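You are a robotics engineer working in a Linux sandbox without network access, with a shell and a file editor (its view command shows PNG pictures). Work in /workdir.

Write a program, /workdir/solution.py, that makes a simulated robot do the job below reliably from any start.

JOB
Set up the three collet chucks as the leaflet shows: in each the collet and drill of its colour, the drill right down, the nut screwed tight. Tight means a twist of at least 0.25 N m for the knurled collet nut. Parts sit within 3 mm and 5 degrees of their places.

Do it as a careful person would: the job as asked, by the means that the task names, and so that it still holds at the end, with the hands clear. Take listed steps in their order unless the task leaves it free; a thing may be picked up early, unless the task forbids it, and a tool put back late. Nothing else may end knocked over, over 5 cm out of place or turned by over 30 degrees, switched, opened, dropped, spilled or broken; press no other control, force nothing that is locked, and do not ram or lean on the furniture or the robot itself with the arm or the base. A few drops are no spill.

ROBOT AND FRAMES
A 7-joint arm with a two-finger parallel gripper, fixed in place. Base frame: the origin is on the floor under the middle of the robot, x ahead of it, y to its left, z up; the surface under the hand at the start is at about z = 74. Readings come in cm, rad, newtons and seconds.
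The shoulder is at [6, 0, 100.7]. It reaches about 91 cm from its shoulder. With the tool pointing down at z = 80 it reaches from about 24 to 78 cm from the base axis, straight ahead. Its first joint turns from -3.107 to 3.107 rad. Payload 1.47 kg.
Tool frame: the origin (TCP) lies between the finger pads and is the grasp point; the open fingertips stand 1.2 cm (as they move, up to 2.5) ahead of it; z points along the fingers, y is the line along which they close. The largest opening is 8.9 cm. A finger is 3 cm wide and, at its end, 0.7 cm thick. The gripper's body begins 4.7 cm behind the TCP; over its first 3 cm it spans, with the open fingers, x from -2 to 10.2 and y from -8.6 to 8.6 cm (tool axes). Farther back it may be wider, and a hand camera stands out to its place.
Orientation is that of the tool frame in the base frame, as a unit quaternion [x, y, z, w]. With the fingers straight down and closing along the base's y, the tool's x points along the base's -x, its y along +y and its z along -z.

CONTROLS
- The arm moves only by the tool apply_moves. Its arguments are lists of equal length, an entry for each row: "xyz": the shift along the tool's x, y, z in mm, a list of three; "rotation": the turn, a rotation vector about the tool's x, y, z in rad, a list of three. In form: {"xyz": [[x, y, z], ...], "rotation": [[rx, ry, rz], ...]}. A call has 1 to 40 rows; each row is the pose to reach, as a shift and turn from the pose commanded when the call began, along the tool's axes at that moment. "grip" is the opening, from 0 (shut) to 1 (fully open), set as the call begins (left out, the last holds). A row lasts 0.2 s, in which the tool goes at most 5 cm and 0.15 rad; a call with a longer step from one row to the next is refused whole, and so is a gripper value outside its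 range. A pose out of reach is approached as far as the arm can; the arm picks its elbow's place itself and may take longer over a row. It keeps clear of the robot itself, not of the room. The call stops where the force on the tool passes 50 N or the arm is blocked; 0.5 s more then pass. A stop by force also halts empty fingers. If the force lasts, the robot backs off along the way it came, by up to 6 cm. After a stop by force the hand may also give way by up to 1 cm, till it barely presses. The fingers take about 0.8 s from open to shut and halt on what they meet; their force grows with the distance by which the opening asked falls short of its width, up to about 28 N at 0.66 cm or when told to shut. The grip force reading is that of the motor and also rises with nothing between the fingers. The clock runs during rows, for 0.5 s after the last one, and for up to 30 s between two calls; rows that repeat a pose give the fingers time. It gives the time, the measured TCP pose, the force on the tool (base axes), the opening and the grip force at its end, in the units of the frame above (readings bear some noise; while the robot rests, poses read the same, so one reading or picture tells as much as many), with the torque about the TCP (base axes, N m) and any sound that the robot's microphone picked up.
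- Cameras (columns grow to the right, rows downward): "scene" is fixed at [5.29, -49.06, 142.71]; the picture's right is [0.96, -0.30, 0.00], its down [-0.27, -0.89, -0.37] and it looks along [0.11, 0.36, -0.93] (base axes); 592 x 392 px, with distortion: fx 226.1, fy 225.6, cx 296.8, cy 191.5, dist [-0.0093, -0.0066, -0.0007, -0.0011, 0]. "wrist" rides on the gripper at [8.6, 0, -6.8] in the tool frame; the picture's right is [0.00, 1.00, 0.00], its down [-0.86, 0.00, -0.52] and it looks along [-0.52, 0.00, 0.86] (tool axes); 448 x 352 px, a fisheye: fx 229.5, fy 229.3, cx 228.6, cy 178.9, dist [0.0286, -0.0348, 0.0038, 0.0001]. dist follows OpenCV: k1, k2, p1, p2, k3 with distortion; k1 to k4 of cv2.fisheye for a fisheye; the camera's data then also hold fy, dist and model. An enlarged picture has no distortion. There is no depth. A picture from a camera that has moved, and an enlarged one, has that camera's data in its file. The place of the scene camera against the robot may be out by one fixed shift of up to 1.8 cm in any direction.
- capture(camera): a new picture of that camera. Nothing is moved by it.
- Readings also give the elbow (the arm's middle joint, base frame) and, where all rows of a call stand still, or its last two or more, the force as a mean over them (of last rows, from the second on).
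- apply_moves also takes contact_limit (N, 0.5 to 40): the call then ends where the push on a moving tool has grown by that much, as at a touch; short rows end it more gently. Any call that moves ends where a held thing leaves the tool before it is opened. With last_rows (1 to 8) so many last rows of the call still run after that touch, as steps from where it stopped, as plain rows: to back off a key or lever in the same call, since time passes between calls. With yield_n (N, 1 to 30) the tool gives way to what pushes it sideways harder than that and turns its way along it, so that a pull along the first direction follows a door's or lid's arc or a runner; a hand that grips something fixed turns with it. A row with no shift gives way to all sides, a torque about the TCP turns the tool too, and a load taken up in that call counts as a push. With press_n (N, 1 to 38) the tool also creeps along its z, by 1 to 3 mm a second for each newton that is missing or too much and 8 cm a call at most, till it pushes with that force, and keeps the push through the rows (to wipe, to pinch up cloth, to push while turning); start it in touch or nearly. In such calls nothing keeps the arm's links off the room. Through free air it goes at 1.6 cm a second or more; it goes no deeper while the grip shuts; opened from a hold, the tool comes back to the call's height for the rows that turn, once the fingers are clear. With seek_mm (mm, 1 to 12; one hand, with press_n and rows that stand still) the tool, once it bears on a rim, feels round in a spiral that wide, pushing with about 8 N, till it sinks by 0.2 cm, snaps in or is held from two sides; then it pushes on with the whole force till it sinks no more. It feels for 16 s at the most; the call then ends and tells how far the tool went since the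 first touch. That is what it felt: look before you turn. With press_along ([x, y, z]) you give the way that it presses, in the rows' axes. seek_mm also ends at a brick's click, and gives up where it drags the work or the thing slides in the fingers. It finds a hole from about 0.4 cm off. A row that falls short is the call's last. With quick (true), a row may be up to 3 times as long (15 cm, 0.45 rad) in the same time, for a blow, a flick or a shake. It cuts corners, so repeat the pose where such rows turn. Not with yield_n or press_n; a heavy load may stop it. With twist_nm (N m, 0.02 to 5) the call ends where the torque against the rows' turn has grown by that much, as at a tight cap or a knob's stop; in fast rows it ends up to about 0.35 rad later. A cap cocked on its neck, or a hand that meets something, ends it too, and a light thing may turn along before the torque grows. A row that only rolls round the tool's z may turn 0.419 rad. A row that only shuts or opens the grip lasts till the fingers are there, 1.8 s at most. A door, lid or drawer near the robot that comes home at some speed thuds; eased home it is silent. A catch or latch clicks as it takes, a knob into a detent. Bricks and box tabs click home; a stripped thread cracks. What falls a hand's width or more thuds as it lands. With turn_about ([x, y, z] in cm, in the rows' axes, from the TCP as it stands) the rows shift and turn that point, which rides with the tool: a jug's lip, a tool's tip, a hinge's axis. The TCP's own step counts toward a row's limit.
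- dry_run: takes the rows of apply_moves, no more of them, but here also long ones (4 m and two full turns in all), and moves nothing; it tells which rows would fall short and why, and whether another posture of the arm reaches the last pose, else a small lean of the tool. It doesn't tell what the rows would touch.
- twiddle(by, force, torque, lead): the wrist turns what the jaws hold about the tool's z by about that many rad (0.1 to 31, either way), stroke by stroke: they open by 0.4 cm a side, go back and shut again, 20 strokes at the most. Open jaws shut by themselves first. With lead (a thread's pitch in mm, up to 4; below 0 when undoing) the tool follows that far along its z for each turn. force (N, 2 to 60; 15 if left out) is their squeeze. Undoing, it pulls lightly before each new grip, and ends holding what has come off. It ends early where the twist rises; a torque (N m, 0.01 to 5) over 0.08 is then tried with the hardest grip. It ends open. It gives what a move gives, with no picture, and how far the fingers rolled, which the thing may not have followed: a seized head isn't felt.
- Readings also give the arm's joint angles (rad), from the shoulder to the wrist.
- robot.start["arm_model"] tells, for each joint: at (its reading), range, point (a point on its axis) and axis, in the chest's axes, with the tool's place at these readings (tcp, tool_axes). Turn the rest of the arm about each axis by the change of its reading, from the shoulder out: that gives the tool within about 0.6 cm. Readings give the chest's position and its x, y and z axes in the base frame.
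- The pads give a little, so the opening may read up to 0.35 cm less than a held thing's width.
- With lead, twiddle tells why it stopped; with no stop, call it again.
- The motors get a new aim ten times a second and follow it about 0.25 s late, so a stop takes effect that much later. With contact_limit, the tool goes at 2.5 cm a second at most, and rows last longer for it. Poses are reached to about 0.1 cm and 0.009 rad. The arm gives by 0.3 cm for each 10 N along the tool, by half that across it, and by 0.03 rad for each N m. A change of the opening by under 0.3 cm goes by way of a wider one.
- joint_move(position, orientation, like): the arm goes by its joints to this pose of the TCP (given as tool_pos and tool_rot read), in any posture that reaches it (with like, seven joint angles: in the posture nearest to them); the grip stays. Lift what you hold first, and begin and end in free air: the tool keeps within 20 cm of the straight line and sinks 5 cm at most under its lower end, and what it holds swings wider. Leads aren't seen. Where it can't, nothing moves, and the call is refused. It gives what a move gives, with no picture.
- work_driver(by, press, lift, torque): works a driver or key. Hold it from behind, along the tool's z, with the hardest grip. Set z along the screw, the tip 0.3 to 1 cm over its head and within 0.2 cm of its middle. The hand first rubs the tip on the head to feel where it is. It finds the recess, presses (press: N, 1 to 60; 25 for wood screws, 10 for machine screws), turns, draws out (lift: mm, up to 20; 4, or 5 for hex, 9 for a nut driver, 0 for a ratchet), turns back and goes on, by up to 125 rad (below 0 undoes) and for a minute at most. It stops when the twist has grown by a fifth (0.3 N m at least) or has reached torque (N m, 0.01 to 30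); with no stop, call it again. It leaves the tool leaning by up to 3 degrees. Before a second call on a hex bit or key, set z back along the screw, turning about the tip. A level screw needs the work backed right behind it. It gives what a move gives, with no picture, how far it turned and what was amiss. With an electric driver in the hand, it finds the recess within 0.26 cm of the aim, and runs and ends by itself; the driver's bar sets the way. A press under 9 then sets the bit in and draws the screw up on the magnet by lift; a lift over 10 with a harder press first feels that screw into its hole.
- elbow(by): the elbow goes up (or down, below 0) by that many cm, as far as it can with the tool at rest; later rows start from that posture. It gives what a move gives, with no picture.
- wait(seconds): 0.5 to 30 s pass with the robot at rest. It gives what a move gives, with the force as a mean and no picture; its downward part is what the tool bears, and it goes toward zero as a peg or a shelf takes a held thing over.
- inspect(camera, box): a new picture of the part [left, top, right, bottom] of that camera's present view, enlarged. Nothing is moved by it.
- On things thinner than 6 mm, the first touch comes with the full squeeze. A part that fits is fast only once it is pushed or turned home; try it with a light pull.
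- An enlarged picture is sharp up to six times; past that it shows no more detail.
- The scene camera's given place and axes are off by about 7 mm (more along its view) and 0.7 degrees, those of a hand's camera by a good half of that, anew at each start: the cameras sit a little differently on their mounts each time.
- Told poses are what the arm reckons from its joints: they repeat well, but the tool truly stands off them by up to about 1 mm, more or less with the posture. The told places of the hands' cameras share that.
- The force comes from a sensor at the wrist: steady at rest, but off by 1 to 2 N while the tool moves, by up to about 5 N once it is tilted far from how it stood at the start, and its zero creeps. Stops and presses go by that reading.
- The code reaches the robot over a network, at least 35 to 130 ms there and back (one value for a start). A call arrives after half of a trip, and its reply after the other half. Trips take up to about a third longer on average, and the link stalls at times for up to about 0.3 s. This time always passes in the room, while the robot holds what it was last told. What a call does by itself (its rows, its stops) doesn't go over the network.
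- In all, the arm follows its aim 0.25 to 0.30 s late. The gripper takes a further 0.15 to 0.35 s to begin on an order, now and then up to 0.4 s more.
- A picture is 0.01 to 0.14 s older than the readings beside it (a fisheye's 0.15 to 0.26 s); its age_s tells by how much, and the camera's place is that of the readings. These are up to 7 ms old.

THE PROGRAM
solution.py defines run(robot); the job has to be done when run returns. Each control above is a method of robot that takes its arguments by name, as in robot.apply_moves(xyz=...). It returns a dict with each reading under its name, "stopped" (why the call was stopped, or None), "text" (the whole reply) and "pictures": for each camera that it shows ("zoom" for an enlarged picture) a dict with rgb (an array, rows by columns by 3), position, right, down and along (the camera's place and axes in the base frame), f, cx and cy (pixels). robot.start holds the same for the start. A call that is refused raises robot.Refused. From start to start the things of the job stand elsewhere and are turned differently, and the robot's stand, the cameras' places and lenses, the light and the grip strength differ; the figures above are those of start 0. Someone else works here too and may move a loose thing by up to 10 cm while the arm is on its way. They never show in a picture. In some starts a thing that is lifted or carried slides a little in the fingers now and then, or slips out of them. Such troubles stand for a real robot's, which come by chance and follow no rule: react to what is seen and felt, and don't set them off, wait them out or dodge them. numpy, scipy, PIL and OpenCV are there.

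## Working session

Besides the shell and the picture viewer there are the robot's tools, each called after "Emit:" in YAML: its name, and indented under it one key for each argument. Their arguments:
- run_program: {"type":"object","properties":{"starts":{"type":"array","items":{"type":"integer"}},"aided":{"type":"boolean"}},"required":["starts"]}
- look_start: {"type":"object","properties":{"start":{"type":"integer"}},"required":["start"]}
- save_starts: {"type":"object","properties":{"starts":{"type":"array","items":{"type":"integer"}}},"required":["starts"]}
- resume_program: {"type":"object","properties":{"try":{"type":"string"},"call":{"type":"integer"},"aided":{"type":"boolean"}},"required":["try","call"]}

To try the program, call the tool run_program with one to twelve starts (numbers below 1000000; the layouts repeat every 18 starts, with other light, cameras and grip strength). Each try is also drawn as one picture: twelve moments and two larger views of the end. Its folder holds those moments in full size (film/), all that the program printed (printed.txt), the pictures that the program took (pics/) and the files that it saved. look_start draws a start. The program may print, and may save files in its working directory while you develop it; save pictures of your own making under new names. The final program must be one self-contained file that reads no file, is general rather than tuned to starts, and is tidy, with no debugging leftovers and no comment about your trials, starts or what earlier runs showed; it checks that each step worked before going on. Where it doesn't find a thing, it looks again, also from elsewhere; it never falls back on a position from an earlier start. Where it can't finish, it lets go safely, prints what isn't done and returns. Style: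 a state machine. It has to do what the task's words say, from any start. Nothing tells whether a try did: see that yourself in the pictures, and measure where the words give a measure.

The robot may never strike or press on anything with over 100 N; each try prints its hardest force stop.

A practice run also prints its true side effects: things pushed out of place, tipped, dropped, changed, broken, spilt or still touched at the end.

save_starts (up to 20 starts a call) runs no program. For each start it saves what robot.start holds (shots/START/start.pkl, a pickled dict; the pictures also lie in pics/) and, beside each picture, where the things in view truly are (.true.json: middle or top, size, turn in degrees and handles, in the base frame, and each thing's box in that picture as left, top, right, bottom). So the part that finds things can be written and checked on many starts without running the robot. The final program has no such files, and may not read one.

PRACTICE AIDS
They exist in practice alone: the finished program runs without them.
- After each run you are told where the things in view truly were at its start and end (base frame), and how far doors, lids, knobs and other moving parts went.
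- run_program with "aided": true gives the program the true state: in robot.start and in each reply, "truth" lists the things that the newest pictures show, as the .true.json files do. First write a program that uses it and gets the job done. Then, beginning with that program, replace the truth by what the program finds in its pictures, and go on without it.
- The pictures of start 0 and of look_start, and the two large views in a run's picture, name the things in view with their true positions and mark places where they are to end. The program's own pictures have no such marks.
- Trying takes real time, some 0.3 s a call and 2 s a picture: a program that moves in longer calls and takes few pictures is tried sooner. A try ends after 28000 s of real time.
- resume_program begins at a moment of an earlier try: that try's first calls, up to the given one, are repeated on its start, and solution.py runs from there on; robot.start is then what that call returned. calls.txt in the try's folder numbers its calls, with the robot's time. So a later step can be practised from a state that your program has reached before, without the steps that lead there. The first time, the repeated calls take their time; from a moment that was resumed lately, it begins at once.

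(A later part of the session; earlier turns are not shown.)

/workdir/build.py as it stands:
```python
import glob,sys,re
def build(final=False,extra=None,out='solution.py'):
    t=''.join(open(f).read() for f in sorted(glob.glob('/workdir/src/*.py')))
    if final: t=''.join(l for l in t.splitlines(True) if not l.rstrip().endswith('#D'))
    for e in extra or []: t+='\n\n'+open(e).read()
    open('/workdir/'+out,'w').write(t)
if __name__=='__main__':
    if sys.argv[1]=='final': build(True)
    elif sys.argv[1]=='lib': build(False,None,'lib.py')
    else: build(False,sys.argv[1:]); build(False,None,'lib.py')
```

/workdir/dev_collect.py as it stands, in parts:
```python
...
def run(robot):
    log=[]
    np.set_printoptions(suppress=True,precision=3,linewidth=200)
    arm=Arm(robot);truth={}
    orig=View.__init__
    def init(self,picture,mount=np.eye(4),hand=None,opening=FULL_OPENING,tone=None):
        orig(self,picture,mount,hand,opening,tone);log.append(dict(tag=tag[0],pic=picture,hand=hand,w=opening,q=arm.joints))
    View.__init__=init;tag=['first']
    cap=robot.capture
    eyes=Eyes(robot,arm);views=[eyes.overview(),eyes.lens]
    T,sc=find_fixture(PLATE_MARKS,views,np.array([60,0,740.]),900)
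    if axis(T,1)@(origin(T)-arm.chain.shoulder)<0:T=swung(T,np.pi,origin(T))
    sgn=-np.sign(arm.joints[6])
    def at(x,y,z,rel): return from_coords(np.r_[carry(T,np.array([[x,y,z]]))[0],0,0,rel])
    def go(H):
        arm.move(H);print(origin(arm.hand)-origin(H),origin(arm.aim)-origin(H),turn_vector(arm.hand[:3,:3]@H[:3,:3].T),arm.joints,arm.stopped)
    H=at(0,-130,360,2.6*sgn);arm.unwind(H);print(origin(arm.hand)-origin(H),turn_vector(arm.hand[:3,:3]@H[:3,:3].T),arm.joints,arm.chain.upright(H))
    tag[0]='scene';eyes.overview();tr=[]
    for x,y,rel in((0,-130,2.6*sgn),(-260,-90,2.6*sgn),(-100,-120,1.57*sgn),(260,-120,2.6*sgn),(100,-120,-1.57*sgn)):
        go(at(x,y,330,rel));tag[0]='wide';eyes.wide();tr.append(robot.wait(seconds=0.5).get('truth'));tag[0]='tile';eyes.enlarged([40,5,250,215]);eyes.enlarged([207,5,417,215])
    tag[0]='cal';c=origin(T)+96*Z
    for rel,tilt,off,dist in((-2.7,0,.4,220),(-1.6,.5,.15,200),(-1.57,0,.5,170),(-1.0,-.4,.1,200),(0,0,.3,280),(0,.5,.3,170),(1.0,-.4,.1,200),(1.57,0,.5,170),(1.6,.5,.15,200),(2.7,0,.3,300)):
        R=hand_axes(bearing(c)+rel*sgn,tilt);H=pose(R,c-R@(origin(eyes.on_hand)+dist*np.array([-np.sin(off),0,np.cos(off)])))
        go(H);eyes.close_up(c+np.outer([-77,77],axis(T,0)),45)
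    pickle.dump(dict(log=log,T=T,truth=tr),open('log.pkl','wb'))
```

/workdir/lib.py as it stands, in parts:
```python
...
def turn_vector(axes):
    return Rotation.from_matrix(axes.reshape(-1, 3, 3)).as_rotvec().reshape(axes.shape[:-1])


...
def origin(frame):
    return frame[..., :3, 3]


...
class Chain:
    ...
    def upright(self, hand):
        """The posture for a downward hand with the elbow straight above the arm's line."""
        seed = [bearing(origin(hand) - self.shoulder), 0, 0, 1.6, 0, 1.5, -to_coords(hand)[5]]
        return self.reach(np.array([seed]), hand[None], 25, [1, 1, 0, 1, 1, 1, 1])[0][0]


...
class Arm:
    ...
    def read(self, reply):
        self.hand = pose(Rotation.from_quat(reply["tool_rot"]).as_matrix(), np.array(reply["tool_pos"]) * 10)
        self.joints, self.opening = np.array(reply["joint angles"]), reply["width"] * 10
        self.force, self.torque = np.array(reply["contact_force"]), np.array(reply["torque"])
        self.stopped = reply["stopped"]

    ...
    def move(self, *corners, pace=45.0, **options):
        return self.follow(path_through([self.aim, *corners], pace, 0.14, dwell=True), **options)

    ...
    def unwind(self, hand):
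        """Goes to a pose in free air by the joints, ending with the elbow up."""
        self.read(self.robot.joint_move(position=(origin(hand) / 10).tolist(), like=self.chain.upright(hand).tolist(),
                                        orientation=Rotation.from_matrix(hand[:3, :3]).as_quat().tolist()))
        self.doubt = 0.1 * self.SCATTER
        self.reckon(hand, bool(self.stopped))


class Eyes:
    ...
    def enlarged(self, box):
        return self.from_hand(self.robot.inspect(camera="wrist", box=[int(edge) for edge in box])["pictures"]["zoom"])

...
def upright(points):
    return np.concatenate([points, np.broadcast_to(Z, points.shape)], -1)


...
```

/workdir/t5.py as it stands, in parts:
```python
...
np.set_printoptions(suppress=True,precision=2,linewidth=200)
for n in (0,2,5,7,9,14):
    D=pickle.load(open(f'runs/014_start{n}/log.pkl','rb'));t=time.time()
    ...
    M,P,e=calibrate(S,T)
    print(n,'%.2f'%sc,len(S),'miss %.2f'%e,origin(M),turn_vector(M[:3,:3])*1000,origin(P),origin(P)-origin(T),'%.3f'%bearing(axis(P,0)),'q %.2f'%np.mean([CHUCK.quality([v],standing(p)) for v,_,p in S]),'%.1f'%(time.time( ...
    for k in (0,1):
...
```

```bash
cd /workdir && python3 - <<'EOF'
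t=open('dev_collect.py').read()
a=t.index("        arm.move(H);print");b=t.index("    H=at(0,-130,360")
t=t[:a]+"""        arm.move(H);o=[np.r_[origin(arm.hand)-origin(H),1000*turn_vector(arm.hand[:3,:3]@H[:3,:3].T)]]
        for k in range(2):
            arm.read(robot.wait(seconds=0.5));o.append(np.r_[origin(arm.hand)-origin(H),1000*turn_vector(arm.hand[:3,:3]@H[:3,:3].T)])
        print(*[x.round(1) for x in o],file=open('dbg.txt','a'))
"""+t[b:]
t=t.replace("arm.unwind(H);print(origin(arm.hand)-origin(H),turn_vector(arm.hand[:3,:3]@H[:3,:3].T),arm.joints,arm.chain.upright(H))","arm.unwind(H)")
t=t.replace("((0,-130,2.6*sgn),(-260,-90,2.6*sgn),(-100,-120,1.57*sgn),(260,-120,2.6*sgn),(100,-120,-1.57*sgn))","((0,-100,2.6*sgn),(-280,-20,2.6*sgn),(-200,-60,1.57*sgn),(200,-120,1.57*sgn),(250,-120,0),(150,-100,-1.57*sgn),(-250,-60,-1.57*sgn))").replace("at(x,y,330,rel)","at(x,y,250,rel)").replace(";tag[0]='tile';eyes.enlarged([40,5,250,215]);eyes.enlarged([207,5,417,215])","")
open('dev_collect.py','w').write(t)
EOF
python3 build.py dev_collect.py
```

```text
(no output)
```

Emit:
run_program:
  starts: [2,5,7,8,9,14]
  aided: true

```text
start 2: the program ran to its end; ended at 91 s after 79 calls; force stops 0; side effects: none; picture: runs/015_start2/film.png
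truly, at the start (base frame, cm): red-banded collet middle [39.3, -18.7, 76.0], turned -141.0 degrees; red-banded drill middle [14.8, -81.6, 79.3], turned -106.0 degrees; yellow-banded collet middle [56.2, -23.2, 76.0], turned 65.0 degrees; yellow-banded drill middle [17.8, -71.0, 79.9], turned -106.0 degrees; blue-banded collet middle [25.1, -28.9, 76.0], turned -133.0 degrees; blue-banded drill middle [16.3, -76.3, 80.4], turned -106.0 degrees; knurled collet nut middle [47.9, -37.7, 75.4], turned -165.0 degrees; knurled collet nut middle [54.6, -30.9, 75.4], turned 103.0 degrees; knurled collet nut middle [70.0, -24.8, 75.4], turned 77.0 degrees
truly, at the end (base frame, cm): red-banded collet middle [39.3, -18.7, 76.0], turned -141.0 degrees; red-banded drill middle [14.8, -81.6, 79.3], turned -106.0 degrees; yellow-banded collet middle [56.2, -23.2, 76.0], turned 65.0 degrees; yellow-banded drill middle [17.8, -71.0, 79.9], turned -106.0 degrees; blue-banded collet middle [25.1, -28.9, 76.0], turned -133.0 degrees; blue-banded drill middle [16.3, -76.3, 80.4], turned -106.0 degrees; knurled collet nut middle [47.9, -37.7, 75.4], turned -165.0 degrees; knurled collet nut middle [54.6, -30.9, 75.4], turned 103.0 degrees; knurled collet nut middle [70.0, -24.8, 75.4], turned 77.0 degrees; leaflet middle [45.9, -73.8, 87.3], turned -136.0 degrees; drill stand middle [16.3, -76.3, 75.6], turned -106.0 degrees

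start 5: the program ran to its end; ended at 84 s after 79 calls; force stops 0; side effects: none; picture: runs/015_start5/film.png
truly, at the start (base frame, cm): red-banded collet middle [42.4, -39.0, 76.0], turned 139.0 degrees; red-banded drill middle [1.8, -73.1, 79.3], turned -109.0 degrees; yellow-banded collet middle [67.3, -27.1, 76.0], turned -105.0 degrees; yellow-banded drill middle [5.3, -62.7, 79.9], turned -109.0 degrees; blue-banded collet middle [43.7, -30.6, 76.0], turned 52.0 degrees; blue-banded drill middle [3.6, -67.9, 80.4], turned -109.0 degrees; knurled collet nut middle [45.8, -45.1, 75.4], turned -54.0 degrees; knurled collet nut middle [55.0, -37.1, 75.4], turned -121.0 degrees; knurled collet nut middle [70.9, -40.9, 75.4], turned -79.0 degrees
truly, at the end (base frame, cm): red-banded collet middle [42.4, -39.0, 76.0], turned 139.0 degrees; red-banded drill middle [1.8, -73.1, 79.3], turned -109.0 degrees; yellow-banded collet middle [67.3, -27.1, 76.0], turned -105.0 degrees; yellow-banded drill middle [5.3, -62.7, 79.9], turned -109.0 degrees; blue-banded collet middle [43.7, -30.6, 76.0], turned 52.0 degrees; blue-banded drill middle [3.6, -67.9, 80.4], turned -109.0 degrees; knurled collet nut middle [45.8, -45.1, 75.4], turned -54.0 degrees; knurled collet nut middle [55.0, -37.1, 75.4], turned -121.0 degrees; knurled collet nut middle [70.9, -40.9, 75.4], turned -79.0 degrees; leaflet middle [58.3, -68.2, 87.3], turned -154.0 degrees; drill stand middle [3.6, -67.9, 75.6], turned -109.0 degrees

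start 7: the program ran to its end; ended at 87 s after 79 calls; force stops 0; side effects: none; picture: runs/015_start7/film.png
truly, at the start (base frame, cm): red-banded collet middle [51.8, 24.6, 76.0], turned 120.0 degrees; red-banded drill middle [56.7, -31.5, 79.3], turned -94.0 degrees; yellow-banded collet middle [47.5, 29.9, 76.0], turned -47.0 degrees; yellow-banded drill middle [57.5, -20.6, 79.9], turned -94.0 degrees; blue-banded collet middle [53.2, 18.4, 76.0], turned -56.0 degrees; blue-banded drill middle [57.1, -26.1, 80.4], turned -94.0 degrees; knurled collet nut middle [71.3, 3.7, 75.4], turned -45.0 degrees; knurled collet nut middle [69.7, 26.9, 75.4], turned 89.0 degrees; knurled collet nut middle [79.9, 34.4, 75.4], turned -79.0 degrees; drill stand middle [57.1, -26.1, 75.6], turned -94.0 degrees
truly, at the end (base frame, cm): red-banded collet middle [51.8, 24.6, 76.0], turned 120.0 degrees; red-banded drill middle [56.7, -31.5, 79.3], turned -94.0 degrees; yellow-banded collet middle [47.5, 29.9, 76.0], turned -47.0 degrees; yellow-banded drill middle [57.5, -20.6, 79.9], turned -94.0 degrees; blue-banded collet middle [53.2, 18.4, 76.0], turned -56.0 degrees; blue-banded drill middle [57.1, -26.1, 80.4], turned -94.0 degrees; knurled collet nut middle [71.3, 3.7, 75.4], turned -45.0 degrees; knurled collet nut middle [69.7, 26.9, 75.4], turned 89.0 degrees; knurled collet nut middle [79.9, 34.4, 75.4], turned -79.0 degrees; leaflet middle [91.1, 6.8, 87.3], turned -91.0 degrees; drill stand middle [57.1, -26.1, 75.6], turned -94.0 degrees

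start 8: the program ran to its end; ended at 91 s after 79 calls; force stops 0; side effects: none; picture: runs/015_start8/film.png
truly, at the start (base frame, cm): red-banded collet middle [61.4, 23.2, 76.0], turned 13.0 degrees; red-banded drill middle [72.9, -39.8, 79.3], turned -61.0 degrees; yellow-banded collet middle [43.9, 13.4, 76.0], turned -125.0 degrees; yellow-banded drill middle [67.5, -30.2, 79.9], turned -61.0 degrees; blue-banded collet middle [51.3, 4.6, 76.0], turned -142.0 degrees; blue-banded drill middle [70.2, -35.0, 80.4], turned -61.0 degrees; knurled collet nut middle [65.2, 10.2, 75.4], turned 88.0 degrees; knurled collet nut middle [78.5, 9.3, 75.4], turned -105.0 degrees; knurled collet nut middle [70.8, 19.1, 75.4], turned 118.0 degrees
truly, at the end (base frame, cm): red-banded collet middle [61.4, 23.2, 76.0], turned 13.0 degrees; red-banded drill middle [72.9, -39.8, 79.3], turned -61.0 degrees; yellow-banded collet middle [43.9, 13.4, 76.0], turned -125.0 degrees; yellow-banded drill middle [67.5, -30.2, 79.9], turned -61.0 degrees; blue-banded collet middle [51.3, 4.6, 76.0], turned -142.0 degrees; blue-banded drill middle [70.2, -35.0, 80.4], turned -61.0 degrees; knurled collet nut middle [65.2, 10.2, 75.4], turned 88.0 degrees; knurled collet nut middle [78.5, 9.3, 75.4], turned -105.0 degrees; knurled collet nut middle [70.8, 19.1, 75.4], turned 118.0 degrees; leaflet middle [89.7, -17.1, 87.3], turned -85.0 degrees; drill stand middle [70.2, -35.0, 75.6], turned -61.0 degrees

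start 9: the program ran to its end; ended at 92 s after 79 calls; force stops 0; side effects: none; picture: runs/015_start9/film.png
truly, at the start (base frame, cm): red-banded collet middle [48.1, 13.9, 76.0], turned -173.0 degrees; red-banded drill middle [53.1, -56.5, 79.3], turned -79.0 degrees; yellow-banded collet middle [60.7, 25.4, 76.0], turned -79.0 degrees; yellow-banded drill middle [51.0, -45.6, 79.9], turned -79.0 degrees; blue-banded collet middle [52.7, 1.4, 76.0], turned 18.0 degrees; blue-banded drill middle [52.0, -51.1, 80.4], turned -79.0 degrees; knurled collet nut middle [66.8, 3.2, 75.4], turned 34.0 degrees; knurled collet nut middle [77.8, 10.1, 75.4], turned 143.0 degrees; knurled collet nut middle [83.4, 20.0, 75.4], turned 174.0 degrees; leaflet middle [79.1, -28.2, 87.3], turned -102.0 degrees
truly, at the end (base frame, cm): red-banded collet middle [48.1, 13.9, 76.0], turned -173.0 degrees; red-banded drill middle [53.1, -56.5, 79.3], turned -79.0 degrees; yellow-banded collet middle [60.7, 25.4, 76.0], turned -79.0 degrees; yellow-banded drill middle [51.0, -45.6, 79.9], turned -79.0 degrees; blue-banded collet middle [52.7, 1.4, 76.0], turned 18.0 degrees; blue-banded drill middle [52.0, -51.1, 80.4], turned -79.0 degrees; knurled collet nut middle [66.8, 3.2, 75.4], turned 34.0 degrees; knurled collet nut middle [77.8, 10.1, 75.4], turned 143.0 degrees; knurled collet nut middle [83.4, 20.0, 75.4], turned 174.0 degrees; leaflet middle [79.1, -28.2, 87.3], turned -102.0 degrees; drill stand middle [52.0, -51.0, 75.6], turned -79.0 degrees

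start 14: the program ran to its end; ended at 90 s after 79 calls; force stops 0; side effects: none; picture: runs/015_start14/film.png
truly, at the start (base frame, cm): red-banded collet middle [56.7, 22.4, 76.0], turned -123.0 degrees; red-banded drill middle [47.0, -35.8, 79.3], turned -129.0 degrees; yellow-banded collet middle [50.4, 19.5, 76.0], turned 119.0 degrees; yellow-banded drill middle [54.0, -27.3, 79.9], turned -129.0 degrees; blue-banded collet middle [47.9, 6.5, 76.0], turned 33.0 degrees; blue-banded drill middle [50.5, -31.5, 80.4], turned -129.0 degrees; knurled collet nut middle [76.1, -2.3, 75.4], turned 20.0 degrees; knurled collet nut middle [67.4, 10.2, 75.4], turned -148.0 degrees; knurled collet nut middle [75.4, 18.1, 75.4], turned 105.0 degrees
truly, at the end (base frame, cm): red-banded collet middle [56.7, 22.4, 76.0], turned -123.0 degrees; red-banded drill middle [47.0, -35.8, 79.3], turned -129.0 degrees; yellow-banded collet middle [50.4, 19.5, 76.0], turned 119.0 degrees; yellow-banded drill middle [54.0, -27.3, 79.9], turned -129.0 degrees; blue-banded collet middle [47.9, 6.5, 76.0], turned 33.0 degrees; blue-banded drill middle [50.5, -31.5, 80.4], turned -129.0 degrees; knurled collet nut middle [76.1, -2.3, 75.4], turned 20.0 degrees; knurled collet nut middle [67.4, 10.2, 75.4], turned -148.0 degrees; knurled collet nut middle [75.4, 18.1, 75.4], turned 105.0 degrees; drill stand middle [50.5, -31.5, 75.6], turned -129.0 degrees; leaflet middle [93.2, -2.8, 87.3], turned -87.0 degrees
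```

```bash
cd /workdir && cat runs/015_start7/dbg.txt; sed -i 's/014_/015_/g; s/(0,2,5,7,9,14)/(2,5,7,8,9,14)/; s/,\[w.tone for w in W\[:3\]\]//' t5.py; python3 t5.py
```

```text
[-0.  -0.6 -0.1 -1.9  0.5  1.4] [-0.1 -0.5  0.4 -0.5 -1.9  1.4] [-0.1 -0.5  0.4 -0.5 -1.9  1.4]
[ 0.8  0.3  0.5 -3.8  4.2  0.8] [ 0.4 -0.   0.1 -1.8  4.1  0.8] [ 0.4 -0.   0.1 -1.8  4.1  0.8]
[-0.3 -0.4 -0.5  3.3 -2.3  0.2] [-0.2  0.3 -0.6  3.3 -2.3  0.2] [-0.3  0.3 -0.7  3.3 -2.3  0.2]
[ 0.7  1.1 -0.1 -1.7 -1.1  0.7] [ 0.7  1.1 -0.1 -1.7 -1.1  0.7] [ 0.7  1.1 -0.1 -1.7 -1.1  0.7]
[-0.4 -0.5 -0.2  0.5  1.9 -1.9] [-0.3 -0.3 -0.2  0.5  1.9 -1.9] [-0.3 -0.3 -0.2  0.5  1.9 -1.9]
[-0.1  0.1  0.  -2.8  0.4  1.3] [-0.1 -0.2 -0.1 -2.8  0.4  2.9] [-0.1 -0.2  0.  -2.8  0.4  2.9]
[ 0.8  0.6  1.2 -6.1  1.6 -1.3] [-0.1  0.1  0.2 -3.4  2.2 -1.3] [-0.1  0.1  0.2 -3.4  2.2 -1.3]
[-0.2 -0.1 -0.  -0.9  3.9 -3.6] [-0.4  0.2 -0.  -0.9  3.9 -1.6] [-0.4  0.1 -0.1 -0.9  3.9 -1.6]
[-0.4  0.1  0.3  2.5  1.2 -1.8] [-0.4  0.1  0.1  2.5  0.5 -4.6] [-0.4  0.   0.2  2.5  0.5 -4.6]
[-0.2  1.   0.   1.4 -1.4  0.5] [-0.2  0.9  0.1  1.4 -1.4  0.5] [-0.2  0.9  0.1  1.4 -1.4  0.5]
[ 0.7 -0.7 -0.1 -1.7 -2.  -2. ] [ 0.7 -0.5 -0.2 -1.7 -2.  -2. ] [ 0.7 -0.5 -0.1 -1.7 -2.  -2. ]
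[-0.3  0.1  0.4 -0.   2.   6.5] [-0.2  0.1 -0.2 -0.   2.   2.5] [-0.3  0.1 -0.2 -0.   2.   2.5]
[-0.  -0.1  0.   0.9 -1.1  2.9] [-0.1  0.1 -0.4  0.9  0.8  2.9] [-0.1  0.1 -0.4  0.9  0.8  2.9]
[-0.1 -0.  -0.4 -2.8  2.2 -1.3] [-0.1 -0.2 -0.3 -1.9  0.5 -1.1] [-0.1 -0.2 -0.3 -1.9  0.5 -1.1]
[ 0.5  0.2  0.3 -4.2 -1.4  2.1] [ 0.3 -0.4  0.4 -4.2 -1.4 -3.5] [ 0.3 -0.4  0.3 -4.2 -1.4 -3.5]
[ 0.5  1.1  0.8 -2.7 -6.   4.2] [-0.5 -0.4 -0.4 -4.2 -4.   1.8] [-0.5 -0.5 -0.4 -4.2 -4.   1.8]
[-0.4 -0.9 -0.7  0.4  2.   0.6] [-0.6 -0.9 -0.3  2.4  1.5 -1.4] [-0.6 -0.9 -0.3  2.4  1.5 -1.4]
2 0.73 30 miss 0.32 [ 0.42  0.56 -3.59] [-0.96  2.95 -1.08] [ 332.8  -531.01  740.12] [3.5  0.39 0.12] -2.355 q 0.81 2.8
    half [ 0.4  -0.44  0.12] [0.25 0.18 0.03] at tcp [ 0.3  -0.27  0.07]
    half [ 0.58 -0.12  0.24] [-0.22 -0.34  0.05] at tcp [ 0.02 -0.05  0.23]
    [-77.54  -0.02  95.99]    [-0.01  0.02 95.71]    [77.65 -0.01 95.7 ]
5 0.75 29 miss 0.21 [0.03 2.12 3.29] [-0.15 -7.5   9.16] [ 296.56 -565.6   740.67] [ 3.39 -2.11  0.67] -2.358 q 0.77 2.7
    half [-0.2  -0.2   0.31] [ 0.08  0.13 -0.11] at tcp [-0.24 -0.13  0.29]
    half [ 0.45  0.15 -0.08] [-0.16 -0.01  0.15] at tcp [ 0.5   0.1  -0.06]
    [-77.55  -0.    95.87]    [ 0.01  0.03 95.8 ]    [77.46 -0.02 96.1 ]
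7 0.74 30 miss 0.28 [-0.38 -3.52  3.91] [ 1.08  6.26 -3.97] [609.94   9.05 741.43] [-1.96  5.15  1.43] -1.569 q 0.77 2.8
    half [ 0.33 -0.36  0.01] [-0.18 -0.08 -0.16] at tcp [ 0.36 -0.2  -0.04]
    half [-0.97 -0.48  0.17] [0.17 0.3  0.07] at tcp [-0.09 -0.25  0.1 ]
    [-77.61  -0.    95.72]    [-0.09  0.   95.64]    [77.49 -0.01 96.22]
8 0.72 30 miss 0.31 [-4.06 -2.71  2.08] [ 3.65  1.7  -1.05] [609.98 -90.66 741.07] [-7.   -0.73  1.07] -1.568 q 0.79 2.0
    half [ 0.12 -0.81  0.02] [-0.2  -0.09 -0.15] at tcp [ 0.24 -0.39 -0.09]
    half [-1.   -0.42  0.21] [0.38 0.3  0.07] at tcp [ 0.07 -0.24  0.15]
    [-77.66  -0.01  95.6 ]    [-0.02 -0.02 95.83]    [77.52 -0.01 96.04]
9 0.73 30 miss 0.58 [-0.02 -3.75 -4.7 ] [-0.48  3.78  0.66] [ 610.25 -191.01  739.67] [-2.22  1.85 -0.33] -1.570 q 0.79 2.0
    half [1.24 0.38 0.49] [0.4  0.18 0.15] at tcp [0.96 0.17 0.55]
    half [-1.18  1.63 -0.04] [-0.52  0.23  0.09] at tcp [0.55 0.81 0.15]
    [-77.73   0.07  95.55]    [-0.13  0.02 95.72]    [77.47  0.03 96.27]
14 0.70 30 miss 0.30 [-0.91  0.78  1.52] [-2.16  6.24 -4.33] [609.28 -89.34 741.28] [2.84 3.01 1.28] -1.570 q 0.81 2.0
    half [0.26 0.18 0.12] [-0.05 -0.09  0.06] at tcp [0.27 0.06 0.15]
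    half [-0.33 -0.02  0.04] [-0.04  0.13 -0.01] at tcp [-0.45  0.02  0.03]
    [-77.58  -0.01  95.85]    [-0.    0.01 95.77]    [77.54  0.   95.97]
```

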